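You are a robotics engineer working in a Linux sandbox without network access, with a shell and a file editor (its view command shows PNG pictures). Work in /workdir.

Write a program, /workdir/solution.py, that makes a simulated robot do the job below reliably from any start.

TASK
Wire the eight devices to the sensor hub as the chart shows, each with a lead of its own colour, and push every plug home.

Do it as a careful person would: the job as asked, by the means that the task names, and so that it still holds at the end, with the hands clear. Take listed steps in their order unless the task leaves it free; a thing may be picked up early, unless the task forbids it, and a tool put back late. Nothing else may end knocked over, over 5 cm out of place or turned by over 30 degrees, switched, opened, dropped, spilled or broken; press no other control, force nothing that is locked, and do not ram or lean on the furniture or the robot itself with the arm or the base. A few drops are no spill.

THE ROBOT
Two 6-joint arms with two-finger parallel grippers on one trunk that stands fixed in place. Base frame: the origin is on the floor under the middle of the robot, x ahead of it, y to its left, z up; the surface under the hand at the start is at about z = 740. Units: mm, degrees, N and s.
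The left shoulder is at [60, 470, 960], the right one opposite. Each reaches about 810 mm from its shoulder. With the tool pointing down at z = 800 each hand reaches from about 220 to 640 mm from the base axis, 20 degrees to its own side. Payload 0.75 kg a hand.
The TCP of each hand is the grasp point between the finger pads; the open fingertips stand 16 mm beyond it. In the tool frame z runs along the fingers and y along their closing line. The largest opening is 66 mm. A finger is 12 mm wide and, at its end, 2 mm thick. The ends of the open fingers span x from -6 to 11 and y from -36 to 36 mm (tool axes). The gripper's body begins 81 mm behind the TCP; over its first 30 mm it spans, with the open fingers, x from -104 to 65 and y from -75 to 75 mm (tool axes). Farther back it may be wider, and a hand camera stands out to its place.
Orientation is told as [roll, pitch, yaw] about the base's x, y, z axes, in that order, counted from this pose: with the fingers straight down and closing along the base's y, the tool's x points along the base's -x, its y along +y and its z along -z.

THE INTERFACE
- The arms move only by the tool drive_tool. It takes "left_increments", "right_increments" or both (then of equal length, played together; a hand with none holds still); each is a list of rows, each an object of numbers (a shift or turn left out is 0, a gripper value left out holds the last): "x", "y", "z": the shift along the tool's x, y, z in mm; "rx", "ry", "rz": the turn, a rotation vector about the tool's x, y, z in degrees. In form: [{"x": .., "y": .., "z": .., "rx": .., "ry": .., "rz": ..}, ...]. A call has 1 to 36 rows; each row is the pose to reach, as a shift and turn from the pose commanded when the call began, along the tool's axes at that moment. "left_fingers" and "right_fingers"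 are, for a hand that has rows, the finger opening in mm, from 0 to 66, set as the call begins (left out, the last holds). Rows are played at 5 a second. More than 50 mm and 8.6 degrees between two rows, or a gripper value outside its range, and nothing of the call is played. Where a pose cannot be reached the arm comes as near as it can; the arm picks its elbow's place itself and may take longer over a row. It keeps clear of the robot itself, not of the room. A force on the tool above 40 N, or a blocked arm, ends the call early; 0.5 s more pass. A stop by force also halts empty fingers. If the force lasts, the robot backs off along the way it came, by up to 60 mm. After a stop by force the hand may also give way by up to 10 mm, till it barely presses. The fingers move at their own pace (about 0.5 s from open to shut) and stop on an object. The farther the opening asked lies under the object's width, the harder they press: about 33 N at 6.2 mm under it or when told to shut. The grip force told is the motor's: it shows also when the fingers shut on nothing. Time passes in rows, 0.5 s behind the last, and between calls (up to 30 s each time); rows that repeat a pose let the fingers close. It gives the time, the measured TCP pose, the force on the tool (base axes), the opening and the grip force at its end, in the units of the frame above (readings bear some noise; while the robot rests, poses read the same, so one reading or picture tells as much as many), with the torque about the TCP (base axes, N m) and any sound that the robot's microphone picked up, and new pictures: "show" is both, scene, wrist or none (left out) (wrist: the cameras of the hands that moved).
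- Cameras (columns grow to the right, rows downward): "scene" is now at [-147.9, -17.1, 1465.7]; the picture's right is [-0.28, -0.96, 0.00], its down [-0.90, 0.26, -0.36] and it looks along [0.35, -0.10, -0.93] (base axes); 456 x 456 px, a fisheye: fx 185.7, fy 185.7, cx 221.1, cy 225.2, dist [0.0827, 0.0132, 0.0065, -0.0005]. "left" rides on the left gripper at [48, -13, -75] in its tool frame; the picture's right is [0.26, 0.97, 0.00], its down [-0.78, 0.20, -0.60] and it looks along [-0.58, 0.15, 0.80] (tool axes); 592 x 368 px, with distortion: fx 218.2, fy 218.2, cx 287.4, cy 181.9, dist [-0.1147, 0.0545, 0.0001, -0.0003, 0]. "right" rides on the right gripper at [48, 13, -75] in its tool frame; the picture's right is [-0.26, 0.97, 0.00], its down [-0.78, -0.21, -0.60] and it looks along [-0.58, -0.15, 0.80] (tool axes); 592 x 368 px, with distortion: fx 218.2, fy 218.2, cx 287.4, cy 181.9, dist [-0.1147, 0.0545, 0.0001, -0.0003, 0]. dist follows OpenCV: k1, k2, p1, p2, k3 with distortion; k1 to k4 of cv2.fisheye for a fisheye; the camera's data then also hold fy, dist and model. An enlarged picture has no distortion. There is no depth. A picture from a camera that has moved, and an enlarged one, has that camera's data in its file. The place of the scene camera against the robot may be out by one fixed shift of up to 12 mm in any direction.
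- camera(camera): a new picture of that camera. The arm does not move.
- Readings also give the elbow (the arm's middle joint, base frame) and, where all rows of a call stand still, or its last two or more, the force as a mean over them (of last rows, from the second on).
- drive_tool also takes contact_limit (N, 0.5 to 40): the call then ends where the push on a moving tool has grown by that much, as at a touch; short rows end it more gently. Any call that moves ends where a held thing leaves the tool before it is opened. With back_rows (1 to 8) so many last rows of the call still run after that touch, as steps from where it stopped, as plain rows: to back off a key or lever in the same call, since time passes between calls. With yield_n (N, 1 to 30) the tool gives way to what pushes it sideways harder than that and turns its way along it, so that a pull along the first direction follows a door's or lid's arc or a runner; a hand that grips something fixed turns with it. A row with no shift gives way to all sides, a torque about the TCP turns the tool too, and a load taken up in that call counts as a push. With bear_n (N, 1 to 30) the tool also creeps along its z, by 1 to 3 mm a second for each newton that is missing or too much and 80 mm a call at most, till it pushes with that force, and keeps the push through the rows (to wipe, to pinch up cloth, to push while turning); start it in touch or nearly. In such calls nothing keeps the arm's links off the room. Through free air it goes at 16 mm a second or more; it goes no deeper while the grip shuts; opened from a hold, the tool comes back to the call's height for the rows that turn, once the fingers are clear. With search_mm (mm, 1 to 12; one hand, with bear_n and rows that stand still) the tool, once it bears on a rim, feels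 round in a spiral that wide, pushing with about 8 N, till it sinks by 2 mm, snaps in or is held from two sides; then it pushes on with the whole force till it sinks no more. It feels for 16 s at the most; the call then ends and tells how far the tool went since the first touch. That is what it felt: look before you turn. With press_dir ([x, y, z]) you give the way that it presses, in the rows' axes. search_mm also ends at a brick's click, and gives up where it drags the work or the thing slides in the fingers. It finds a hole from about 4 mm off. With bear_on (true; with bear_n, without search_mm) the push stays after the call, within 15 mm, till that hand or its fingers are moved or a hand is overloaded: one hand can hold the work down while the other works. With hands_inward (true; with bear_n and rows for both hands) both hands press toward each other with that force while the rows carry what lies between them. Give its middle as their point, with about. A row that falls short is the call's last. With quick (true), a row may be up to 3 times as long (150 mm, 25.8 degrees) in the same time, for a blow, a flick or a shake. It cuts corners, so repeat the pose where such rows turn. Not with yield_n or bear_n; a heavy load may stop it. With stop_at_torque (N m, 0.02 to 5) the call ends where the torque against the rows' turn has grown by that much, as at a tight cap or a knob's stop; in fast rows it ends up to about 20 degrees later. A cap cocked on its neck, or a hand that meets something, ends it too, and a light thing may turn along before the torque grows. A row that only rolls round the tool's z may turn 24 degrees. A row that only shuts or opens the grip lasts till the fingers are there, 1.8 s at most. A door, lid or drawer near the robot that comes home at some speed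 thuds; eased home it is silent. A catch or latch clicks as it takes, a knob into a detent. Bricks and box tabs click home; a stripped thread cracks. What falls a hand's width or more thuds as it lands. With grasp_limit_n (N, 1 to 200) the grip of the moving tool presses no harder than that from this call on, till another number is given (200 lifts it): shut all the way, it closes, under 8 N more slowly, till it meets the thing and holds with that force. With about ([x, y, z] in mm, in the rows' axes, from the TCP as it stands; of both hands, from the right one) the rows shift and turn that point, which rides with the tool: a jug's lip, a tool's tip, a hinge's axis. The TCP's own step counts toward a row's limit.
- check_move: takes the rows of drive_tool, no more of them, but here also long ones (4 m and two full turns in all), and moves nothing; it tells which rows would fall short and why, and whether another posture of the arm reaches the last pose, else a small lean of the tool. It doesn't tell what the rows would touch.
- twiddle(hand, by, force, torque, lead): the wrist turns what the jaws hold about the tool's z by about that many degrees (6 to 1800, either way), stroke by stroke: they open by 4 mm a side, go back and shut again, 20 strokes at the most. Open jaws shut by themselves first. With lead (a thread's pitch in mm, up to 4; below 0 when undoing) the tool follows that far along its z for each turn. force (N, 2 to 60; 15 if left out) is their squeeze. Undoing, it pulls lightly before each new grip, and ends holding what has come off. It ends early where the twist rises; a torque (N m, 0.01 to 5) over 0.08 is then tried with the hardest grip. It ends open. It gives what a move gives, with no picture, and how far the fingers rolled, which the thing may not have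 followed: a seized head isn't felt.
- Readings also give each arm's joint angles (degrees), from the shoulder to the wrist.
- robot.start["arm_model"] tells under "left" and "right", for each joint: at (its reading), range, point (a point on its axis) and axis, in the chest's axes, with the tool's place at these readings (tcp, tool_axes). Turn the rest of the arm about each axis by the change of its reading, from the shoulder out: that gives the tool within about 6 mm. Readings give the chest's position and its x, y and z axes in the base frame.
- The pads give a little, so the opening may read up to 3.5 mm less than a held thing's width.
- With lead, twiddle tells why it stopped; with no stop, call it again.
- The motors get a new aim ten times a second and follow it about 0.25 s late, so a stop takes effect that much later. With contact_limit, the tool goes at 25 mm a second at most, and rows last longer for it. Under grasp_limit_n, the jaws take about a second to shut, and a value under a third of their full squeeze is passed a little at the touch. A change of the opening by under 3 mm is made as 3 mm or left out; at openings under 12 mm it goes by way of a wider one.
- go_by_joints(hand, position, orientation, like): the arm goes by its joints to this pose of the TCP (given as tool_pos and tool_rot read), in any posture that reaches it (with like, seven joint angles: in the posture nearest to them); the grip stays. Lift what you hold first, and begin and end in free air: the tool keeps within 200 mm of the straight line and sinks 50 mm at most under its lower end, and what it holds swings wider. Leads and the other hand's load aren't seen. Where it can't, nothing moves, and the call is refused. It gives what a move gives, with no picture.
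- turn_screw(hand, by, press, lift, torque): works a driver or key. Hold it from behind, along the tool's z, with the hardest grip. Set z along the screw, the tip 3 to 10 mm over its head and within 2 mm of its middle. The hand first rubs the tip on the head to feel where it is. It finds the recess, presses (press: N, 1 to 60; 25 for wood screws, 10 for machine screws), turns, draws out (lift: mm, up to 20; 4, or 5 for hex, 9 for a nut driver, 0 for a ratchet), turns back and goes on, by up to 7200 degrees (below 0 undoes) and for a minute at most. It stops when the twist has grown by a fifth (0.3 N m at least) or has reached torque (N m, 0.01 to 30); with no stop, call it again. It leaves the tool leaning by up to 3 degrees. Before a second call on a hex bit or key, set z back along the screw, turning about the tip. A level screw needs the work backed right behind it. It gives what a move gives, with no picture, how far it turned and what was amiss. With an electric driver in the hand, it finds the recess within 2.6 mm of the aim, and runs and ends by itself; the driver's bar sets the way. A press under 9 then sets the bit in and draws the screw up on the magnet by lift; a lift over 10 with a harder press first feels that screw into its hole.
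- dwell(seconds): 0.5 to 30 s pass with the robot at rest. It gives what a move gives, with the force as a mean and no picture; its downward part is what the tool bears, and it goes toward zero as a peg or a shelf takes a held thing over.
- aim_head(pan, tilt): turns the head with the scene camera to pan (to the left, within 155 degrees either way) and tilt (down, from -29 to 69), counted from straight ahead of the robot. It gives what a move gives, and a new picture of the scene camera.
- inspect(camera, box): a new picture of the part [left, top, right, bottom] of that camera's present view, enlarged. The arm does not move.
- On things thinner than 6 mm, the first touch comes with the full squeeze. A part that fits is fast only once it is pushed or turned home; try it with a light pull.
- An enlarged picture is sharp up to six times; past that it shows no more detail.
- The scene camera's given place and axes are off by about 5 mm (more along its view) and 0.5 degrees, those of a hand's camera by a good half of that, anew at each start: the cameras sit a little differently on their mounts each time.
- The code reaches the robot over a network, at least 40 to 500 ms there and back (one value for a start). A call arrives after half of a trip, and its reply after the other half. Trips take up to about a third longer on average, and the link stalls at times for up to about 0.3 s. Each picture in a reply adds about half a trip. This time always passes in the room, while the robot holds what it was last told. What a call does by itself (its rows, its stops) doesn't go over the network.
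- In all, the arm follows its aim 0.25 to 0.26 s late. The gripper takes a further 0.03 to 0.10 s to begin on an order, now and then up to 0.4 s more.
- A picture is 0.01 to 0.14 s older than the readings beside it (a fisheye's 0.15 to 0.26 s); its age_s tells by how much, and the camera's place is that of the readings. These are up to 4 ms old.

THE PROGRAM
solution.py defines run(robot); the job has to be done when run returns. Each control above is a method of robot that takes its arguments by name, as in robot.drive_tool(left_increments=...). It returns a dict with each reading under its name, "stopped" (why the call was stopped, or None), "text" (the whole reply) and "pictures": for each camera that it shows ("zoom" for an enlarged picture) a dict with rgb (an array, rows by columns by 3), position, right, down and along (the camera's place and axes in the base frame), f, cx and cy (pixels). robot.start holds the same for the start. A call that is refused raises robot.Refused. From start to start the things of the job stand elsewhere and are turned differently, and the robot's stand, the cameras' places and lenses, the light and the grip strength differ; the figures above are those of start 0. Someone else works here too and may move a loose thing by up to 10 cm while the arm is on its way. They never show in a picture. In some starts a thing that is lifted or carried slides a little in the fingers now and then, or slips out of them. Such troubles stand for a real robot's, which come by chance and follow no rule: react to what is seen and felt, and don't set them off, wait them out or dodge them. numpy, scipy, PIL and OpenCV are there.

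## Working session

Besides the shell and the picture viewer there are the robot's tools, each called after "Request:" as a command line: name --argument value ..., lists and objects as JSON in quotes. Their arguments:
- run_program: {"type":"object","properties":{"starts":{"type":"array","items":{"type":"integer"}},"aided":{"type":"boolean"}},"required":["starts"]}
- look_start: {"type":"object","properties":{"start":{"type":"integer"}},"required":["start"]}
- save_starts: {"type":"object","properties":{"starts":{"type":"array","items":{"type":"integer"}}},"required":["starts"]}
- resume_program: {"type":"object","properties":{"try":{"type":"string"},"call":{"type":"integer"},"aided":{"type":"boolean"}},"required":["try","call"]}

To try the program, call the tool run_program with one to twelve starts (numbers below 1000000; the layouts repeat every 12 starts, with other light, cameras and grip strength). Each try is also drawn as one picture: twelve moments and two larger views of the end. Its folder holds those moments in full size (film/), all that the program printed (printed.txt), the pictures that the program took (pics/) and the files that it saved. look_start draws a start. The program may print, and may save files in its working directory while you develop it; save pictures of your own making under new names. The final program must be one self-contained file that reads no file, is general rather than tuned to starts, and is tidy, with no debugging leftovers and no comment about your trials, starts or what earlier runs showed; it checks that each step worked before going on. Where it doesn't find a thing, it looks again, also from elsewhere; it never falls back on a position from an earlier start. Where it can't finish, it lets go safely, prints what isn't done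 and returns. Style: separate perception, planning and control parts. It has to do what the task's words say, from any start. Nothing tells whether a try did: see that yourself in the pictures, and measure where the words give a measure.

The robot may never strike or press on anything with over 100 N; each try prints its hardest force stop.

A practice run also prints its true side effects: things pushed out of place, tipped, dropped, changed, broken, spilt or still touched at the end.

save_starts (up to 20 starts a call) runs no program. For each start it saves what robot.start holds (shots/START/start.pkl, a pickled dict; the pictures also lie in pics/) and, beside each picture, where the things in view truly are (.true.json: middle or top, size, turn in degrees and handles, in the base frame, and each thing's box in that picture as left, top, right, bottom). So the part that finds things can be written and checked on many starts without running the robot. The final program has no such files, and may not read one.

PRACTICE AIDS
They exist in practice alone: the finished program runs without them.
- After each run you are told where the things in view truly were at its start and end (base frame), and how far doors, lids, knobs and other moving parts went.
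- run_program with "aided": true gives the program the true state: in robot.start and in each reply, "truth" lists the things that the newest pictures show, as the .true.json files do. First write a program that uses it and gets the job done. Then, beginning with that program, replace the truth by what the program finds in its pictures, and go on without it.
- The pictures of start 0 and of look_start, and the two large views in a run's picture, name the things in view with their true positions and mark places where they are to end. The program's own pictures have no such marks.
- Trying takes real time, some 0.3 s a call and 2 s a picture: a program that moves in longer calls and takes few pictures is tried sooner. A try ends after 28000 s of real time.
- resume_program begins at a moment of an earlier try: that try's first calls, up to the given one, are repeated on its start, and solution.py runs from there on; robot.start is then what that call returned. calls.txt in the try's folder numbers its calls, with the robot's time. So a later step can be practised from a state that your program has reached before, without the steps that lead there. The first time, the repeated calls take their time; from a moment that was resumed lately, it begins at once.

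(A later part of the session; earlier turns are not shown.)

Request:
run_program --starts '[0,1,2,3,4,5,6,7,8,9,10,11]' --aided true

```text
start 0: the program ran to its end; ended at 8 s after 7 calls; force stops 0; side effects: none; picture: runs/004_start0/film.png
truly, at the start (base frame, mm): yellow lead middle [328.0, 282.0, 743.0]; yellow plug middle [436.0, 346.0, 747.0], turned -70.0 degrees; yellow plug middle [452.0, 303.0, 747.0], turned -70.0 degrees; grey lead middle [332.0, 206.0, 743.0]; grey plug middle [452.0, 251.0, 747.0], turned -80.0 degrees; grey plug middle [460.0, 206.0, 747.0], turned -80.0 degrees; yellow lead middle [291.0, 91.0, 743.0]; yellow plug middle [413.0, 134.0, 747.0], turned -81.0 degrees; yellow plug middle [421.0, 89.0, 747.0], turned -81.0 degrees; grey lead middle [371.0, 56.0, 744.0]; grey lead middle [292.0, -121.0, 743.0]; grey plug middle [408.0, -67.0, 747.0], turned -73.0 degrees; grey plug middle [420.0, -111.0, 747.0], turned -80.0 degrees; yellow lead middle [339.0, -184.0, 743.0]; yellow plug middle [467.0, -152.0, 747.0], turned -85.0 degrees; yellow plug middle [465.0, -197.0, 747.0], turned -86.0 degrees
truly, at the end (base frame, mm): yellow lead middle [328.0, 282.0, 743.0]; yellow plug middle [436.0, 346.0, 747.0], turned -70.0 degrees; yellow plug middle [452.0, 303.0, 747.0], turned -70.0 degrees; grey lead middle [332.0, 206.0, 743.0]; grey plug middle [452.0, 251.0, 747.0], turned -80.0 degrees; grey plug middle [460.0, 206.0, 747.0], turned -80.0 degrees; yellow lead middle [291.0, 91.0, 743.0]; yellow plug middle [413.0, 134.0, 747.0], turned -81.0 degrees; yellow plug middle [421.0, 89.0, 747.0], turned -81.0 degrees; grey lead middle [371.0, 56.0, 744.0]; grey plug middle [494.0, 31.0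, 747.0], turned -111.0 degrees; grey plug middle [478.0, -11.0, 747.0], turned -114.0 degrees; grey lead middle [292.0, -121.0, 743.0]; grey plug middle [408.0, -67.0, 747.0], turned -73.0 degrees; grey plug middle [420.0, -111.0, 747.0], turned -80.0 degrees; yellow lead middle [339.0, -184.0, 743.0]
clock: 2.9
left_tool_pos: [201.9, 467.1, 1000.3]
left_tool_rot: [-0.8, -0.4, 0.1]
left_ft_force: [4.5, -1.8, 3.3]
left_mean force: [4.48, -0.94, 3.58]
left_moment: [0.04, -0.03, 0.11]
left_gripper_width: 66.0
left_grasp_force: 0.0
left_joint angles: [0.0, -42.5, 0.0, 136.5, 0.8, 85.6, 0.0]
left_elbow: [-98.9, 469.9, 1222.1]
right_tool_pos: [202.9, -468.5, 997.8]
right_tool_rot: [0.9, -0.4, 0.1]
right_ft_force: [4.2, 2.3, 4.0]
right_mean force: [4.43, 0.94, 3.37]
right_moment: [-0.1, 0.12, -0.07]
right_gripper_width: 66.0
right_grasp_force: 0.0
right_joint angles: [-0.7, -42.2, 0.0, 136.9, 0.9, 84.9, -1.0]
right_elbow: [-96.9, -468.1, 1221.9]
left joints allow a turn about the tool's z of: [170.0, -170.0]
right joints allow a turn about the tool's z of: [170.0, -170.0]
chest position: [0.0, -0.0, 960.1]
chest axes: [[1.0, 0.0, 0.0], [0.0, 1.0, 0.0], [0.0, 0.0, 1.0]]
head pan, tilt: [-16.1, 68.8]

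start 1: the program ran to its end; ended at 7 s after 7 calls; force stops 0; side effects: none; picture: runs/004_start1/film.png
truly, at the start (base frame, mm): yellow lead middle [373.0, 335.0, 743.0]; yellow plug middle [498.0, 344.0, 747.0], turned -75.0 degrees; grey lead middle [298.0, 233.0, 743.0]; grey plug middle [414.0, 287.0, 747.0], turned -75.0 degrees; grey plug middle [425.0, 242.0, 747.0], turned -75.0 degrees; yellow lead middle [359.0, 153.0, 743.0]; yellow plug middle [486.0, 178.0, 747.0], turned -89.0 degrees; yellow plug middle [487.0, 132.0, 747.0], turned -89.0 degrees; grey lead middle [338.0, 51.0, 743.0]; grey plug middle [460.0, 82.0, 747.0], turned -86.0 degrees; grey plug middle [463.0, 36.0, 747.0], turned -86.0 degrees; grey lead middle [321.0, -113.0, 744.0]; grey plug middle [449.0, -82.0, 747.0], turned -82.0 degrees; grey plug middle [442.0, -113.0, 747.0], turned -78.0 degrees; yellow lead middle [293.0, -160.0, 744.0]; yellow plug middle [413.0, -192.0, 747.0], turned -116.0 degrees
truly, at the end (base frame, mm): yellow lead middle [373.0, 335.0, 743.0]; yellow plug middle [487.0, 389.0, 747.0], turned -75.0 degrees; yellow plug middle [498.0, 344.0, 747.0], turned -75.0 degrees; grey lead middle [298.0, 233.0, 743.0]; grey plug middle [414.0, 287.0, 747.0], turned -75.0 degrees; grey plug middle [425.0, 242.0, 747.0], turned -75.0 degrees; yellow lead middle [359.0, 153.0, 743.0]; yellow plug middle [486.0, 178.0, 747.0], turned -89.0 degrees; yellow plug middle [487.0, 132.0, 747.0], turned -89.0 degrees; grey lead middle [338.0, 51.0, 743.0]; grey plug middle [460.0, 82.0, 747.0], turned -86.0 degrees; grey plug middle [463.0, 36.0, 747.0], turned -86.0 degrees; grey lead middle [321.0, -113.0, 744.0]; grey plug middle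 [449.0, -82.0, 747.0], turned -82.0 degrees; grey plug middle [442.0, -113.0, 747.0], turned -78.0 degrees; yellow lead middle [293.0, -160.0, 744.0]
clock: 2.9
left_tool_pos: [198.9, 467.4, 997.1]
left_tool_rot: [-1.1, -0.2, 0.1]
left_ft_force: [3.6, -0.4, 3.3]
left_mean force: [2.88, -0.65, 3.75]
left_moment: [0.08, 0.13, 0.05]
left_gripper_width: 66.0
left_grasp_force: 0.1
left_joint angles: [-0.5, -43.0, 0.0, 137.5, 1.1, 85.4, -0.5]
left_elbow: [-100.8, 469.0, 1219.8]
right_tool_pos: [199.0, -469.7, 999.8]
right_tool_rot: [0.8, -0.1, -0.2]
right_ft_force: [3.7, 2.6, 4.1]
right_mean force: [4.13, 0.74, 3.71]
right_moment: [-0.06, 0.12, -0.12]
right_gripper_width: 66.0
right_grasp_force: 0.0
right_joint angles: [-1.0, -42.9, 0.0, 136.9, 0.8, 86.0, -0.9]
right_elbow: [-100.9, -467.2, 1220.0]
left joints allow a turn about the tool's z of: [170.0, -170.0]
right joints allow a turn about the tool's z of: [170.0, -170.0]
chest position: [0.3, 0.0, 959.9]
chest axes: [[1.0, 0.0, 0.0], [0.0, 1.0, 0.0], [0.0, 0.0, 1.0]]
head pan, tilt: [3.0, 51.4]

start 2: the program ran to its end; ended at 7 s after 7 calls; force stops 0; side effects: none; picture: runs/004_start2/film.png
truly, at the start (base frame, mm): yellow lead middle [354.0, 316.0, 743.0]; yellow plug middle [472.0, 359.0, 747.0], turned -81.0 degrees; yellow plug middle [479.0, 313.0, 747.0], turned -80.0 degrees; grey lead middle [291.0, 185.0, 746.0]; grey plug middle [393.0, 267.0, 747.0], turned -60.0 degrees; grey plug middle [414.0, 218.0, 748.0], turned -62.0 degrees; yellow lead middle [303.0, 210.0, 745.0]; yellow plug middle [421.0, 159.0, 747.0], turned -119.0 degrees; yellow plug middle [393.0, 116.0, 747.0], turned -127.0 degrees; grey lead middle [379.0, 12.0, 743.0]; grey plug middle [471.0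, 98.0, 747.0], turned -58.0 degrees; grey plug middle [495.0, 59.0, 747.0], turned -58.0 degrees; grey lead middle [315.0, -135.0, 743.0]; grey plug middle [428.0, -74.0, 747.0], turned -74.0 degrees; grey plug middle [437.0, -109.0, 747.0], turned -67.0 degrees; yellow lead middle [298.0, -206.0, 744.0]
truly, at the end (base frame, mm): yellow lead middle [354.0, 316.0, 743.0]; yellow plug middle [472.0, 359.0, 747.0], turned -81.0 degrees; yellow plug middle [479.0, 313.0, 747.0], turned -80.0 degrees; grey lead middle [291.0, 185.0, 746.0]; grey plug middle [393.0, 267.0, 747.0], turned -60.0 degrees; grey plug middle [414.0, 218.0, 748.0], turned -62.0 degrees; yellow lead middle [303.0, 210.0, 745.0]; yellow plug middle [421.0, 159.0, 747.0], turned -119.0 degrees; yellow plug middle [393.0, 116.0, 747.0], turned -127.0 degrees; grey lead middle [379.0, 12.0, 743.0]; grey plug middle [471.0, 98.0, 747.0], turned -58.0 degrees; grey plug middle [495.0, 59.0, 747.0], turned -58.0 degrees; grey lead middle [315.0, -135.0, 743.0]; grey plug middle [428.0, -74.0, 747.0], turned -74.0 degrees; grey plug middle [437.0, -109.0, 747.0], turned -67.0 degrees; yellow lead middle [298.0, -206.0, 744.0]
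clock: 2.7
left_tool_pos: [197.7, 467.8, 1000.2]
left_tool_rot: [-0.9, -0.2, 0.1]
left_ft_force: [5.0, -2.0, 3.4]
left_mean force: [4.04, -0.61, 3.1]
left_moment: [0.09, -0.07, 0.11]
left_gripper_width: 66.0
left_grasp_force: 0.1
left_joint angles: [-0.4, -43.3, 0.0, 137.0, 0.9, 86.1, -0.4]
left_elbow: [-103.0, 469.2, 1219.1]
right_tool_pos: [200.6, -469.6, 1000.2]
right_tool_rot: [0.9, -0.3, -0.3]
right_ft_force: [3.8, 2.1, 3.8]
right_mean force: [4.16, 0.59, 2.78]
right_moment: [-0.1, 0.01, -0.14]
right_gripper_width: 66.0
right_grasp_force: 0.1
right_joint angles: [-1.1, -42.6, 0.0, 136.6, 0.9, 85.8, -0.9]
right_elbow: [-99.1, -467.0, 1220.8]
left joints allow a turn about the tool's z of: [170.0, -170.0]
right joints allow a turn about the tool's z of: [170.0, -170.0]
chest position: [-0.0, 0.0, 960.1]
chest axes: [[1.0, 0.0, 0.0], [0.0, 1.0, 0.0], [0.0, 0.0, 1.0]]
head pan, tilt: [8.7, 62.5]

start 3: the program ran to its end; ended at 6 s after 7 calls; force stops 0; side effects: none; picture: runs/004_start3/film.png
truly, at the start (base frame, mm): yellow lead middle [373.0, 443.0, 743.0]; yellow plug middle [486.0, 389.0, 747.0], turned -126.0 degrees; yellow plug middle [460.0, 352.0, 747.0], turned -126.0 degrees; grey lead middle [363.0, 272.0, 743.0]; grey plug middle [487.0, 302.0, 747.0], turned -86.0 degrees; grey plug middle [489.0, 257.0, 747.0], turned -87.0 degrees; yellow lead middle [351.0, 176.0, 743.0]; yellow plug middle [475.0, 173.0, 747.0], turned -110.0 degrees; yellow plug middle [475.0, 126.0, 747.0], turned -103.0 degrees; grey lead middle [333.0, 22.0, 743.0]; grey plug middle [459.0, 23.0, 747.0], turned -100.0 degrees; grey plug middle [451.0, -22.0, 747.0], turned -100.0 degrees; grey lead middle [286.0, -65.0, 743.0]; grey plug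 middle [413.0, -70.0, 747.0], turned -102.0 degrees; grey plug middle [404.0, -115.0, 747.0], turned -102.0 degrees; yellow lead middle [358.0, -180.0, 744.0]
truly, at the end (base frame, mm): yellow lead middle [373.0, 443.0, 743.0]; yellow plug middle [486.0, 389.0, 747.0], turned -126.0 degrees; yellow plug middle [460.0, 352.0, 747.0], turned -126.0 degrees; grey lead middle [363.0, 272.0, 743.0]; grey plug middle [487.0, 302.0, 747.0], turned -86.0 degrees; grey plug middle [489.0, 257.0, 747.0], turned -87.0 degrees; yellow lead middle [351.0, 176.0, 743.0]; yellow plug middle [475.0, 173.0, 747.0], turned -110.0 degrees; yellow plug middle [475.0, 126.0, 747.0], turned -103.0 degrees; grey lead middle [333.0, 22.0, 743.0]; grey plug middle [459.0, 23.0, 747.0], turned -100.0 degrees; grey plug middle [451.0, -22.0, 747.0], turned -100.0 degrees; grey lead middle [286.0, -65.0, 743.0]; grey plug middle [413.0, -70.0, 747.0], turned -102.0 degrees; grey plug middle [404.0, -115.0, 747.0], turned -102.0 degrees; yellow lead middle [358.0, -180.0, 744.0]
clock: 2.9
left_tool_pos: [202.7, 468.4, 1001.0]
left_tool_rot: [-0.6, -0.5, 0.0]
left_ft_force: [6.2, -2.4, 3.1]
left_mean force: [4.65, -1.2, 3.45]
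left_moment: [0.11, -0.1, 0.11]
left_gripper_width: 66.0
left_grasp_force: 0.1
left_joint angles: [-0.2, -42.4, 0.0, 136.4, 0.6, 85.6, -0.3]
left_elbow: [-98.1, 469.0, 1222.0]
right_tool_pos: [200.7, -467.5, 998.8]
right_tool_rot: [0.8, -0.2, 0.2]
right_ft_force: [4.8, 3.8, 2.5]
right_mean force: [4.0, 1.3, 2.44]
right_moment: [-0.05, -0.14, -0.11]
right_gripper_width: 66.0
right_grasp_force: 0.1
right_joint angles: [-0.1, -42.6, 0.0, 136.9, 0.8, 85.5, -0.4]
right_elbow: [-99.0, -469.9, 1221.1]
left joints allow a turn about the tool's z of: [170.0, -170.0]
right joints allow a turn about the tool's z of: [170.0, -170.0]
chest position: [0.0, -0.0, 959.9]
chest axes: [[1.0, 0.0, 0.0], [0.0, 1.0, 0.0], [0.0, 0.0, 1.0]]
head pan, tilt: [14.6, 44.8]

start 4: the program ran to its end; ended at 6 s after 7 calls; force stops 0; side effects: none; picture: runs/004_start4/film.png
truly, at the start (base frame, mm): yellow lead middle [322.0, 289.0, 743.0]; yellow plug middle [431.0, 350.0, 747.0], turned -71.0 degrees; yellow plug middle [446.0, 306.0, 747.0], turned -71.0 degrees; grey lead middle [325.0, 264.0, 748.0]; grey plug middle [444.0, 272.0, 748.0], turned 101.0 degrees; grey plug middle [449.0, 233.0, 747.0], turned 73.0 degrees; yellow lead middle [296.0, 163.0, 743.0]; yellow plug middle [422.0, 145.0, 747.0], turned -108.0 degrees; yellow plug middle [413.0, 106.0, 747.0], turned -108.0 degrees; grey lead middle [279.0, 60.0, 743.0]; grey plug middle [404.0, 43.0, 747.0], turned -109.0 degrees; grey plug middle [389.0, -1.0, 747.0], turned -109.0 degrees; grey lead middle [351.0, -42.0, 743.0]; grey plug middle [476.0, -9.0, 747.0], turned -93.0 degrees; grey plug middle [474.0, -55.0, 747.0], turned -93.0 degrees; yellow lead middle [330.0, -122.0, 743.0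]
truly, at the end (base frame, mm): yellow lead middle [322.0, 289.0, 743.0]; yellow plug middle [431.0, 350.0, 747.0], turned -71.0 degrees; yellow plug middle [446.0, 306.0, 747.0], turned -71.0 degrees; grey lead middle [325.0, 264.0, 748.0]; grey plug middle [444.0, 272.0, 748.0], turned 101.0 degrees; grey plug middle [449.0, 233.0, 747.0], turned 73.0 degrees; yellow lead middle [296.0, 163.0, 743.0]; yellow plug middle [422.0, 145.0, 747.0], turned -108.0 degrees; yellow plug middle [413.0, 106.0, 747.0], turned -108.0 degrees; grey lead middle [279.0, 60.0, 743.0]; grey plug middle [404.0, 43.0, 747.0], turned -109.0 degrees; grey plug middle [389.0, -1.0, 747.0], turned -109.0 degrees; grey lead middle [351.0, -42.0, 743.0]; grey plug middle [476.0, -9.0, 747.0], turned -93.0 degrees; grey plug middle [474.0, -55.0, 747.0], turned -93.0 degrees; yellow lead middle [330.0, -122.0, 743.0]
clock: 2.9
left_tool_pos: [200.4, 466.7, 1001.5]
left_tool_rot: [-0.9, -0.5, 0.0]
left_ft_force: [4.9, -2.1, 3.6]
left_mean force: [4.07, -0.82, 2.84]
left_moment: [0.1, -0.1, 0.09]
left_gripper_width: 65.9
left_grasp_force: 0.1
left_joint angles: [0.2, -42.9, 0.0, 136.5, 0.9, 85.9, 0.0]
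left_elbow: [-101.2, 469.9, 1220.0]
right_tool_pos: [199.2, -470.2, 999.1]
right_tool_rot: [1.0, -0.5, -0.1]
right_ft_force: [4.9, 1.4, 4.2]
right_mean force: [4.29, 0.63, 3.68]
right_moment: [-0.07, 0.01, -0.09]
right_gripper_width: 65.9
right_grasp_force: 0.0
right_joint angles: [-1.5, -43.1, 0.0, 137.1, 1.0, 85.5, -1.5]
right_elbow: [-101.9, -465.9, 1220.2]
left joints allow a turn about the tool's z of: [170.0, -170.0]
right joints allow a turn about the tool's z of: [170.0, -170.0]
chest position: [-0.1, -0.1, 959.9]
chest axes: [[1.0, 0.0, 0.0], [0.0, 1.0, 0.0], [0.0, 0.0, 1.0]]
head pan, tilt: [-4.8, 40.7]

start 5: the program ran to its end; ended at 8 s after 7 calls; force stops 0; side effects: none; picture: runs/004_start5/film.png
truly, at the start (base frame, mm): yellow lead middle [311.0, 336.0, 743.0]; yellow plug middle [432.0, 370.0, 747.0], turned -85.0 degrees; yellow plug middle [436.0, 324.0, 747.0], turned -85.0 degrees; grey lead middle [369.0, 227.0, 743.0]; grey plug middle [495.0, 249.0, 747.0], turned -90.0 degrees; grey plug middle [495.0, 203.0, 747.0], turned -90.0 degrees; yellow lead middle [336.0, 164.0, 743.0]; yellow plug middle [466.0, 165.0, 747.0], turned -100.0 degrees; yellow plug middle [458.0, 120.0, 747.0], turned -100.0 degrees; grey lead middle [280.0, -19.0, 745.0]; grey plug middle [400.0, 31.0, 747.0], turned -73.0 degrees; grey plug middle [402.0, -16.0, 748.0], turned -79.0 degrees; grey lead middle [333.0, -58.0, 743.0]; grey plug middle [459.0, -71.0, 747.0], turned -105.0 degrees; grey plug middle [448.0, -116.0, 747.0], turned -104.0 degrees; yellow lead middle [283.0, -247.0, 745.0]
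truly, at the end (base frame, mm): yellow lead middle [311.0, 336.0, 743.0]; yellow plug middle [432.0, 370.0, 747.0], turned -85.0 degrees; yellow plug middle [436.0, 324.0, 747.0], turned -85.0 degrees; grey lead middle [369.0, 227.0, 743.0]; grey plug middle [495.0, 249.0, 747.0], turned -90.0 degrees; grey plug middle [495.0, 203.0, 747.0], turned -90.0 degrees; yellow lead middle [336.0, 164.0, 743.0]; yellow plug middle [466.0, 165.0, 747.0], turned -100.0 degrees; yellow plug middle [458.0, 120.0, 747.0], turned -100.0 degrees; grey lead middle [280.0, -19.0, 745.0]; grey plug middle [400.0, 31.0, 747.0], turned -73.0 degrees; grey plug middle [402.0, -16.0, 748.0], turned -79.0 degrees; grey lead middle [333.0, -58.0, 743.0]; grey plug middle [459.0, -71.0, 747.0], turned -105.0 degrees; grey plug middle [448.0, -116.0, 747.0], turned -104.0 degrees; yellow lead middle [283.0, -247.0, 745.0]
clock: 3.0
left_tool_pos: [201.5, 469.8, 998.5]
left_tool_rot: [-0.7, -0.1, 0.0]
left_ft_force: [5.2, -1.7, 3.4]
left_mean force: [4.13, -1.07, 3.03]
left_moment: [0.07, -0.04, 0.12]
left_gripper_width: 66.1
left_grasp_force: 0.1
left_joint angles: [-0.9, -42.3, 0.0, 136.9, 0.7, 85.4, -1.0]
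left_elbow: [-98.0, 468.0, 1221.9]
right_tool_pos: [199.1, -469.3, 997.9]
right_tool_rot: [0.8, -0.2, -0.2]
right_ft_force: [4.5, 1.8, 3.9]
right_mean force: [4.34, 0.46, 3.5]
right_moment: [-0.08, 0.12, -0.09]
right_gripper_width: 66.1
right_grasp_force: 0.1
right_joint angles: [-0.8, -42.9, 0.0, 137.2, 0.8, 85.5, -0.7]
right_elbow: [-101.1, -467.9, 1220.2]
left joints allow a turn about the tool's z of: [170.0, -170.0]
right joints allow a turn about the tool's z of: [170.0, -170.0]
chest position: [-0.2, -0.0, 960.1]
chest axes: [[1.0, 0.0, 0.0], [0.0, 1.0, 0.0], [0.0, 0.0, 1.0]]
head pan, tilt: [-6.3, 55.5]

start 6: the program ran to its end; ended at 4 s after 7 calls; force stops 0; side effects: none; picture: runs/004_start6/film.png
truly, at the start (base frame, mm): yellow lead middle [293.0, 362.0, 743.0]; yellow plug middle [418.0, 354.0, 747.0], turned -104.0 degrees; yellow plug middle [407.0, 309.0, 747.0], turned -104.0 degrees; grey lead middle [276.0, 227.0, 743.0]; grey plug middle [398.0, 264.0, 747.0], turned -83.0 degrees; grey plug middle [403.0, 219.0, 747.0], turned -83.0 degrees; yellow lead middle [336.0, 148.0, 744.0]; yellow plug middle [463.0, 179.0, 747.0], turned -85.0 degrees; yellow plug middle [464.0, 140.0, 747.0], turned -85.0 degrees; grey lead middle [284.0, 90.0, 745.0]; grey plug middle [402.0, 62.0, 747.0], turned -118.0 degrees; grey plug middle [390.0, 15.0, 747.0], turned -115.0 degrees; grey lead middle [346.0, -54.0, 743.0]; grey plug middle [474.0, -50.0, 747.0], turned -78.0 degrees; yellow lead middle [339.0, -149.0, 743.0]; yellow plug middle [468.0, -141.0, 747.0], turned -97.0 degrees
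truly, at the end (base frame, mm): yellow lead middle [293.0, 362.0, 743.0]; yellow plug middle [418.0, 354.0, 747.0], turned -104.0 degrees; yellow plug middle [407.0, 309.0, 747.0], turned -104.0 degrees; grey lead middle [276.0, 227.0, 743.0]; grey plug middle [398.0, 264.0, 747.0], turned -83.0 degrees; grey plug middle [403.0, 219.0, 747.0], turned -83.0 degrees; yellow lead middle [336.0, 148.0, 744.0]; yellow plug middle [463.0, 179.0, 747.0], turned -85.0 degrees; yellow plug middle [464.0, 140.0, 747.0], turned -85.0 degrees; grey lead middle [284.0, 90.0, 745.0]; grey plug middle [402.0, 62.0, 747.0], turned -118.0 degrees; grey plug middle [390.0, 15.0, 747.0], turned -115.0 degrees; grey lead middle [346.0, -54.0, 743.0]; grey plug middle [464.0, -5.0, 747.0], turned -78.0 degrees; grey plug middle [474.0, -50.0, 747.0], turned -78.0 degrees; yellow lead middle [339.0, -149.0, 743.0]
clock: 2.8
left_tool_pos: [203.2, 467.7, 999.6]
left_tool_rot: [-0.8, -0.3, 0.0]
left_ft_force: [4.3, -1.9, 2.8]
left_mean force: [4.2, -0.87, 2.4]
left_moment: [0.06, -0.09, 0.14]
left_gripper_width: 66.0
left_grasp_force: 0.0
left_joint angles: [-0.2, -42.1, 0.0, 136.5, 0.8, 85.3, -0.3]
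left_elbow: [-97.0, 468.9, 1222.8]
right_tool_pos: [203.7, -469.7, 997.3]
right_tool_rot: [0.8, -0.5, 0.1]
right_ft_force: [5.8, 3.0, 2.8]
right_mean force: [4.77, 1.12, 2.85]
right_moment: [-0.09, -0.09, -0.09]
right_gripper_width: 66.0
right_grasp_force: 0.1
right_joint angles: [-1.1, -42.1, 0.0, 136.9, 0.8, 84.7, -1.3]
right_elbow: [-96.8, -467.0, 1223.0]
left joints allow a turn about the tool's z of: [170.0, -170.0]
right joints allow a turn about the tool's z of: [170.0, -170.0]
chest position: [0.0, -0.0, 960.0]
chest axes: [[1.0, 0.0, 0.0], [0.0, 1.0, 0.0], [0.0, 0.0, 1.0]]
head pan, tilt: [-14.8, 51.8]

start 7: the program ran to its end; ended at 7 s after 7 calls; force stops 0; side effects: none; picture: runs/004_start7/film.png
truly, at the start (base frame, mm): yellow lead middle [305.0, 363.0, 743.0]; yellow plug middle [430.0, 378.0, 747.0], turned -93.0 degrees; yellow plug middle [427.0, 332.0, 747.0], turned -93.0 degrees; grey lead middle [347.0, 257.0, 743.0]; grey plug middle [474.0, 243.0, 747.0], turned -107.0 degrees; grey plug middle [460.0, 199.0, 747.0], turned -107.0 degrees; yellow lead middle [355.0, 109.0, 744.0]; yellow plug middle [485.0, 135.0, 747.0], turned -91.0 degrees; yellow plug middle [479.0, 93.0, 747.0], turned -83.0 degrees; grey lead middle [370.0, 45.0, 744.0]; grey plug middle [494.0, 29.0, 747.0], turned -107.0 degrees; grey plug middle [484.0, -8.0, 747.0], turned -105.0 degrees; grey lead middle [343.0, -58.0, 743.0]; grey plug middle [471.0, -56.0, 747.0], turned -99.0 degrees; grey plug middle [464.0, -102.0, 747.0], turned -99.0 degrees; yellow lead middle [295.0, -152.0, 743.0]
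truly, at the end (base frame, mm): yellow lead middle [305.0, 363.0, 743.0]; yellow plug middle [430.0, 378.0, 747.0], turned -93.0 degrees; yellow plug middle [427.0, 332.0, 747.0], turned -93.0 degrees; grey lead middle [347.0, 257.0, 743.0]; grey plug middle [474.0, 243.0, 747.0], turned -107.0 degrees; grey plug middle [460.0, 199.0, 747.0], turned -107.0 degrees; yellow lead middle [355.0, 109.0, 744.0]; yellow plug middle [485.0, 135.0, 747.0], turned -91.0 degrees; grey lead middle [370.0, 45.0, 744.0]; grey plug middle [494.0, 29.0, 747.0], turned -107.0 degrees; grey plug middle [484.0, -8.0, 747.0], turned -105.0 degrees; grey lead middle [343.0, -58.0, 743.0]; grey plug middle [471.0, -56.0, 747.0], turned -99.0 degrees; grey plug middle [464.0, -102.0, 747.0], turned -99.0 degrees; yellow lead middle [295.0, -152.0, 743.0]; yellow plug middle [424.0, -142.0, 747.0], turned -96.0 degrees
clock: 2.7
left_tool_pos: [202.6, 468.7, 999.9]
left_tool_rot: [-0.7, -0.4, -0.1]
left_ft_force: [4.9, -2.2, 3.3]
left_mean force: [4.01, -0.97, 3.39]
left_moment: [0.09, -0.12, 0.13]
left_gripper_width: 65.9
left_grasp_force: 0.0
left_joint angles: [-0.4, -42.3, 0.0, 136.6, 0.7, 85.3, -0.5]
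left_elbow: [-98.1, 469.1, 1222.1]
right_tool_pos: [201.5, -469.2, 1001.5]
right_tool_rot: [0.6, -0.7, 0.0]
right_ft_force: [4.8, 2.2, 3.0]
right_mean force: [3.77, 1.12, 3.41]
right_moment: [-0.08, -0.1, -0.12]
right_gripper_width: 65.9
right_grasp_force: 0.0
right_joint angles: [-0.7, -42.8, 0.0, 136.5, 0.7, 85.6, -0.8]
right_elbow: [-100.2, -468.0, 1221.2]
left joints allow a turn about the tool's z of: [170.0, -170.0]
right joints allow a turn about the tool's z of: [170.0, -170.0]
chest position: [0.1, 0.2, 960.3]
chest axes: [[1.0, 0.0, 0.0], [0.0, 1.0, 0.0], [0.0, 0.0, 1.0]]
head pan, tilt: [12.0, 68.1]

start 8: the program ran to its end; ended at 5 s after 7 calls; force stops 0; side effects: none; picture: runs/004_start8/film.png
truly, at the start (base frame, mm): yellow lead middle [339.0, 422.0, 743.0]; yellow plug middle [463.0, 401.0, 747.0], turned -110.0 degrees; yellow plug middle [447.0, 358.0, 747.0], turned -110.0 degrees; grey lead middle [340.0, 296.0, 743.0]; grey plug middle [465.0, 269.0, 747.0], turned -112.0 degrees; grey plug middle [448.0, 227.0, 747.0], turned -112.0 degrees; yellow lead middle [281.0, 171.0, 743.0]; yellow plug middle [410.0, 159.0, 747.0], turned -105.0 degrees; yellow plug middle [398.0, 115.0, 747.0], turned -105.0 degrees; grey lead middle [369.0, 114.0, 744.0]; grey lead middle [273.0, -27.0, 743.0]; grey plug middle [401.0, -31.0, 747.0], turned -102.0 degrees; grey plug middle [391.0, -76.0, 747.0], turned -102.0 degrees; yellow lead middle [358.0, -152.0, 743.0]; yellow plug middle [478.0, -103.0, 747.0], turned -78.0 degrees; yellow plug middle [487.0, -148.0, 747.0], turned -78.0 degrees
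truly, at the end (base frame, mm): yellow lead middle [339.0, 422.0, 743.0]; yellow plug middle [463.0, 401.0, 747.0], turned -110.0 degrees; yellow plug middle [447.0, 358.0, 747.0], turned -110.0 degrees; grey lead middle [340.0, 296.0, 743.0]; grey plug middle [465.0, 269.0, 747.0], turned -112.0 degrees; grey plug middle [448.0, 227.0, 747.0], turned -112.0 degrees; yellow lead middle [281.0, 171.0, 743.0]; yellow plug middle [410.0, 159.0, 747.0], turned -105.0 degrees; yellow plug middle [398.0, 115.0, 747.0], turned -105.0 degrees; grey lead middle [369.0, 114.0, 744.0]; grey plug middle [457.0, 25.0, 747.0], turned -123.0 degrees; grey lead middle [273.0, -27.0, 743.0]; grey plug middle [401.0, -31.0, 747.0], turned -102.0 degrees; grey plug middle [391.0, -76.0, 747.0], turned -102.0 degrees; yellow lead middle [358.0, -152.0, 743.0]; yellow plug middle [478.0, -103.0, 747.0], turned -78.0 degrees
clock: 2.8
left_tool_pos: [200.5, 468.0, 999.2]
left_tool_rot: [-0.8, -0.3, -0.1]
left_ft_force: [5.0, -2.0, 3.2]
left_mean force: [4.67, -0.98, 2.59]
left_moment: [0.12, -0.12, 0.11]
left_gripper_width: 66.0
left_grasp_force: 0.1
left_joint angles: [-0.4, -42.7, 0.0, 136.9, 0.8, 85.6, -0.7]
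left_elbow: [-100.0, 469.0, 1221.0]
right_tool_pos: [200.5, -469.9, 998.8]
right_tool_rot: [0.9, -0.4, 0.0]
right_ft_force: [4.9, 1.8, 3.6]
right_mean force: [3.86, 0.85, 3.54]
right_moment: [-0.03, 0.09, -0.11]
right_gripper_width: 66.0
right_grasp_force: 0.1
right_joint angles: [-1.3, -42.8, 0.0, 137.0, 0.9, 85.4, -1.4]
right_elbow: [-100.1, -466.0, 1220.9]
left joints allow a turn about the tool's z of: [170.0, -170.0]
right joints allow a turn about the tool's z of: [170.0, -170.0]
chest position: [-0.1, 0.0, 960.0]
chest axes: [[1.0, 0.0, 0.0], [0.0, 1.0, 0.0], [0.0, 0.0, 1.0]]
head pan, tilt: [14.3, 44.0]

start 9: the program ran to its end; ended at 4 s after 7 calls; force stops 0; side effects: none; picture: runs/004_start9/film.png
truly, at the start (base frame, mm): yellow lead middle [279.0, 369.0, 745.0]; yellow plug middle [409.0, 372.0, 747.0], turned -100.0 degrees; yellow plug middle [393.0, 328.0, 747.0], turned -97.0 degrees; grey lead middle [290.0, 298.0, 744.0]; grey plug middle [411.0, 267.0, 747.0], turned -114.0 degrees; grey plug middle [397.0, 223.0, 747.0], turned -115.0 degrees; yellow lead middle [293.0, 85.0, 743.0]; yellow plug middle [407.0, 147.0, 747.0], turned -71.0 degrees; yellow plug middle [421.0, 105.0, 747.0], turned -71.0 degrees; grey lead middle [372.0, 104.0, 749.0]; grey plug middle [496.0, 101.0, 747.0], turned -102.0 degrees; grey plug middle [486.0, 56.0, 747.0], turned -103.0 degrees; grey lead middle [338.0, -149.0, 743.0]; grey plug middle [442.0, -76.0, 747.0], turned -64.0 degrees; grey plug middle [462.0, -117.0, 747.0], turned -64.0 degrees; yellow lead middle [342.0, -227.0, 743.0]
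truly, at the end (base frame, mm): yellow lead middle [279.0, 369.0, 745.0]; yellow plug middle [409.0, 372.0, 747.0], turned -100.0 degrees; yellow plug middle [393.0, 328.0, 747.0], turned -97.0 degrees; grey lead middle [290.0, 298.0, 744.0]; grey plug middle [411.0, 267.0, 747.0], turned -114.0 degrees; grey plug middle [397.0, 223.0, 747.0], turned -115.0 degrees; yellow lead middle [293.0, 85.0, 743.0]; yellow plug middle [407.0, 147.0, 747.0], turned -71.0 degrees; yellow plug middle [421.0, 105.0, 747.0], turned -71.0 degrees; grey lead middle [372.0, 104.0, 749.0]; grey plug middle [496.0, 101.0, 747.0], turned -102.0 degrees; grey plug middle [486.0, 56.0, 747.0], turned -103.0 degrees; grey lead middle [338.0, -149.0, 743.0]; grey plug middle [442.0, -76.0, 747.0], turned -64.0 degrees; grey plug middle [462.0, -117.0, 747.0], turned -64.0 degrees; yellow lead middle [342.0, -227.0, 743.0]
clock: 2.8
left_tool_pos: [200.5, 465.1, 1000.9]
left_tool_rot: [-0.9, -0.2, 0.2]
left_ft_force: [4.2, -2.4, 2.9]
left_mean force: [4.34, -0.78, 2.25]
left_moment: [0.09, -0.07, 0.11]
left_gripper_width: 65.9
left_grasp_force: 0.1
left_joint angles: [0.7, -42.7, 0.0, 136.6, 0.9, 85.9, 0.8]
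left_elbow: [-100.2, 471.9, 1220.9]
right_tool_pos: [199.9, -468.6, 998.8]
right_tool_rot: [0.8, -0.2, 0.2]
right_ft_force: [4.3, 2.6, 2.7]
right_mean force: [3.89, 1.04, 2.85]
right_moment: [-0.09, -0.11, -0.14]
right_gripper_width: 65.9
right_grasp_force: 0.0
right_joint angles: [-0.6, -42.7, 0.0, 137.0, 0.8, 85.6, -0.9]
right_elbow: [-99.9, -468.1, 1220.9]
left joints allow a turn about the tool's z of: [170.0, -170.0]
right joints allow a turn about the tool's z of: [170.0, -170.0]
chest position: [0.2, 0.1, 960.0]
chest axes: [[1.0, 0.0, 0.0], [0.0, 1.0, 0.0], [0.0, 0.0, 1.0]]
head pan, tilt: [6.2, 68.8]

start 10: the program ran to its end; ended at 5 s after 7 calls; force stops 0; side effects: none; picture: runs/004_start10/film.png
truly, at the start (base frame, mm): yellow lead middle [349.0, 358.0, 745.0]; yellow plug middle [463.0, 386.0, 748.0], turned 112.0 degrees; yellow plug middle [474.0, 348.0, 747.0], turned 83.0 degrees; grey lead middle [362.0, 276.0, 743.0]; grey plug middle [488.0, 248.0, 747.0], turned -110.0 degrees; grey plug middle [471.0, 213.0, 747.0], turned -110.0 degrees; yellow lead middle [288.0, 130.0, 743.0]; yellow plug middle [417.0, 139.0, 747.0], turned -96.0 degrees; yellow plug middle [413.0, 94.0, 747.0], turned -96.0 degrees; grey lead middle [303.0, 61.0, 743.0]; grey plug middle [428.0, 45.0, 747.0], turned -108.0 degrees; grey plug middle [414.0, 1.0, 747.0], turned -108.0 degrees; grey lead middle [271.0, -98.0, 743.0]; grey plug middle [393.0, -58.0, 747.0], turned -82.0 degrees; grey plug middle [399.0, -104.0, 747.0], turned -82.0 degrees; yellow lead middle [369.0, -162.0, 743.0]
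truly, at the end (base frame, mm): yellow lead middle [349.0, 358.0, 745.0]; yellow plug middle [463.0, 386.0, 748.0], turned 112.0 degrees; yellow plug middle [474.0, 348.0, 747.0], turned 83.0 degrees; grey lead middle [362.0, 276.0, 743.0]; grey plug middle [488.0, 248.0, 747.0], turned -110.0 degrees; grey plug middle [471.0, 213.0, 747.0], turned -110.0 degrees; yellow lead middle [288.0, 130.0, 743.0]; yellow plug middle [417.0, 139.0, 747.0], turned -96.0 degrees; yellow plug middle [413.0, 94.0, 747.0], turned -96.0 degrees; grey lead middle [303.0, 61.0, 743.0]; grey plug middle [428.0, 45.0, 747.0], turned -108.0 degrees; grey plug middle [414.0, 1.0, 747.0], turned -108.0 degrees; grey lead middle [271.0, -98.0, 743.0]; grey plug middle [393.0, -58.0, 747.0], turned -82.0 degrees; grey plug middle [399.0, -104.0, 747.0], turned -82.0 degrees; yellow lead middle [369.0, -162.0, 743.0]
clock: 2.8
left_tool_pos: [200.1, 467.8, 999.2]
left_tool_rot: [-0.8, -0.2, 0.1]
left_ft_force: [4.3, -3.1, 3.7]
left_mean force: [3.6, -1.41, 3.18]
left_moment: [0.06, 0.13, 0.13]
left_gripper_width: 66.0
left_grasp_force: 0.0
left_joint angles: [-0.3, -42.7, 0.0, 136.9, 0.8, 85.6, -0.3]
left_elbow: [-99.9, 468.9, 1221.0]
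right_tool_pos: [201.0, -466.8, 998.3]
right_tool_rot: [0.8, -0.3, 0.0]
right_ft_force: [4.4, 2.8, 3.2]
right_mean force: [3.9, 0.58, 2.76]
right_moment: [-0.09, -0.05, -0.09]
right_gripper_width: 66.0
right_grasp_force: 0.0
right_joint angles: [0.1, -42.5, 0.0, 137.0, 0.8, 85.3, 0.0]
right_elbow: [-99.0, -469.8, 1221.1]
left joints allow a turn about the tool's z of: [170.0, -170.0]
right joints allow a turn about the tool's z of: [170.0, -170.0]
chest position: [-0.1, -0.2, 960.0]
chest axes: [[1.0, 0.0, 0.0], [0.0, 1.0, 0.0], [0.0, 0.0, 1.0]]
head pan, tilt: [1.0, 68.8]

start 11: the program ran to its end; ended at 5 s after 7 calls; force stops 0; side effects: none; picture: runs/004_start11/film.png
truly, at the start (base frame, mm): yellow lead middle [367.0, 347.0, 758.0]; yellow plug middle [457.0, 423.0, 747.0], turned 133.0 degrees; yellow plug middle [488.0, 381.0, 747.0], turned 103.0 degrees; grey lead middle [349.0, 299.0, 755.0]; grey plug middle [469.0, 254.0, 747.0], turned 68.0 degrees; grey plug middle [445.0, 222.0, 747.0], turned 51.0 degrees; yellow lead middle [349.0, 157.0, 743.0]; yellow plug middle [476.0, 133.0, 747.0], turned -111.0 degrees; yellow plug middle [460.0, 90.0, 747.0], turned -111.0 degrees; grey lead middle [304.0, 26.0, 743.0]; grey plug middle [422.0, -19.0, 747.0], turned -100.0 degrees; grey lead middle [302.0, -138.0, 743.0]; grey plug middle [396.0, -71.0, 747.0], turned -74.0 degrees; grey plug middle [437.0, -110.0, 747.0], turned -74.0 degrees; yellow lead middle [327.0, -153.0, 748.0]; yellow plug middle [450.0, -151.0, 748.0], turned 97.0 degrees
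truly, at the end (base frame, mm): yellow lead middle [367.0, 347.0, 758.0]; grey lead middle [349.0, 299.0, 755.0]; grey plug middle [469.0, 254.0, 747.0], turned 68.0 degrees; grey plug middle [445.0, 222.0, 747.0], turned 51.0 degrees; yellow lead middle [349.0, 157.0, 743.0]; yellow plug middle [476.0, 133.0, 747.0], turned -111.0 degrees; yellow plug middle [460.0, 90.0, 747.0], turned -111.0 degrees; grey lead middle [304.0, 26.0, 743.0]; grey plug middle [430.0, 26.0, 747.0], turned -100.0 degrees; grey plug middle [422.0, -19.0, 747.0], turned -100.0 degrees; grey lead middle [302.0, -138.0, 743.0]; grey plug middle [396.0, -71.0, 747.0], turned -74.0 degrees; grey plug middle [437.0, -110.0, 747.0], turned -74.0 degrees; yellow lead middle [327.0, -153.0, 748.0]; yellow plug middle [450.0, -151.0, 748.0], turned 97.0 degrees; yellow plug middle [451.0, -189.0, 747.0], turned 70.0 degrees
clock: 2.8
left_tool_pos: [201.8, 468.7, 997.9]
left_tool_rot: [-0.7, -0.4, 0.1]
left_ft_force: [5.2, -1.9, 2.9]
left_mean force: [4.09, -0.89, 2.23]
left_moment: [0.1, -0.1, 0.09]
left_gripper_width: 66.0
left_grasp_force: 0.0
left_joint angles: [-0.4, -42.5, 0.0, 137.1, 0.7, 85.1, -0.5]
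left_elbow: [-99.0, 469.1, 1221.0]
right_tool_pos: [199.4, -468.1, 997.9]
right_tool_rot: [0.9, -0.1, 0.1]
right_ft_force: [5.0, 0.3, 3.0]
right_mean force: [3.92, 0.54, 3.91]
right_moment: [-0.06, 0.06, -0.09]
right_gripper_width: 66.0
right_grasp_force: 0.0
right_joint angles: [-0.5, -42.8, 0.0, 137.2, 0.9, 85.5, -0.7]
right_elbow: [-99.9, -468.0, 1221.1]
left joints allow a turn about the tool's z of: [170.0, -170.0]
right joints allow a turn about the tool's z of: [170.0, -170.0]
chest position: [-0.1, -0.0, 960.3]
chest axes: [[1.0, 0.0, 0.0], [0.0, 1.0, 0.0], [0.0, 0.0, 1.0]]
head pan, tilt: [-0.7, 54.1]
```

```bash
cd /workdir; ls runs/004_start0; cat > dev/cam.py <<'EOF'
import numpy as np,cv2
def proj(c,P):
    P=np.asarray(P,float); M=np.array([c['right'],c['down'],c['along']]); q=(P-np.array(c['position']))@M.T
    x,y=q[...,0]/q[...,2],q[...,1]/q[...,2]
    m=c.get('model')
    if m=='fisheye':
        r=np.hypot(q[...,0],q[...,1]); th=np.arctan2(r,q[...,2]); k=c['dist']; td=th*(1+k[0]*th**2+k[1]*th**4+k[2]*th**6+k[3]*th**8)
        x,y=q[...,0]/np.maximum(r,1e-9)*td,q[...,1]/np.maximum(r,1e-9)*td
    elif m=='radial':
        k1,k2,p1,p2,k3=c['dist']; r2=x*x+y*y; g=1+k1*r2+k2*r2*r2+k3*r2**3
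        x,y=x*g+2*p1*x*y+p2*(r2+2*x*x),y*g+p1*(r2+2*y*y)+2*p2*x*y
    return np.stack([c['f']*x+c['cx'],c.get('fy',c['f'])*y+c['cy']],-1)
def ray(c,uv):
    uv=np.asarray(uv,float); sh=uv.shape[:-1]
    K=np.array([[c['f'],0,c['cx']],[0,c.get('fy',c['f']),c['cy']],[0,0,1.]])
    m=c.get('model'); p=uv.reshape(-1,1,2)
    if m=='fisheye': n=cv2.fisheye.undistortPoints(p,K,np.array(c['dist'],float))
    elif m=='radial': n=cv2.undistortPointsIter(p,K,np.array(c['dist'],float),None,None,(3,40,1e-8))
    else: n=(p-[c['cx'],c['cy']])/c['f']
    d=np.concatenate([n.reshape(*sh,2),np.ones((*sh,1))],-1)@np.array([c['right'],c['down'],c['along']])
    return d/np.linalg.norm(d,axis=-1,keepdims=True)
def onplane(c,uv,ax,v):
    d=ray(c,uv); p=np.array(c['position']); return p+d*((v-p[ax])/d[...,ax])[...,None]
EOF
python3 - <<'EOF'
import cv2,numpy as np
ims=[cv2.resize(cv2.imread(f'runs/004_start{i}/pics/003_zoom.png')[60:330],None,fx=1.5,fy=1.5,interpolation=cv2.INTER_CUBIC) for i in range(12)]
cv2.imwrite('/tmp/m.png',np.vstack([np.hstack(ims[i:i+2]) for i in range(0,6,2)]))
cv2.imwrite('/tmp/m2.png',np.vstack([np.hstack(ims[i:i+2]) for i in range(6,12,2)]))
EOF
```

```text
calls.txt
film
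film.png
log.pkl
pics
printed.txt
solution.py
```

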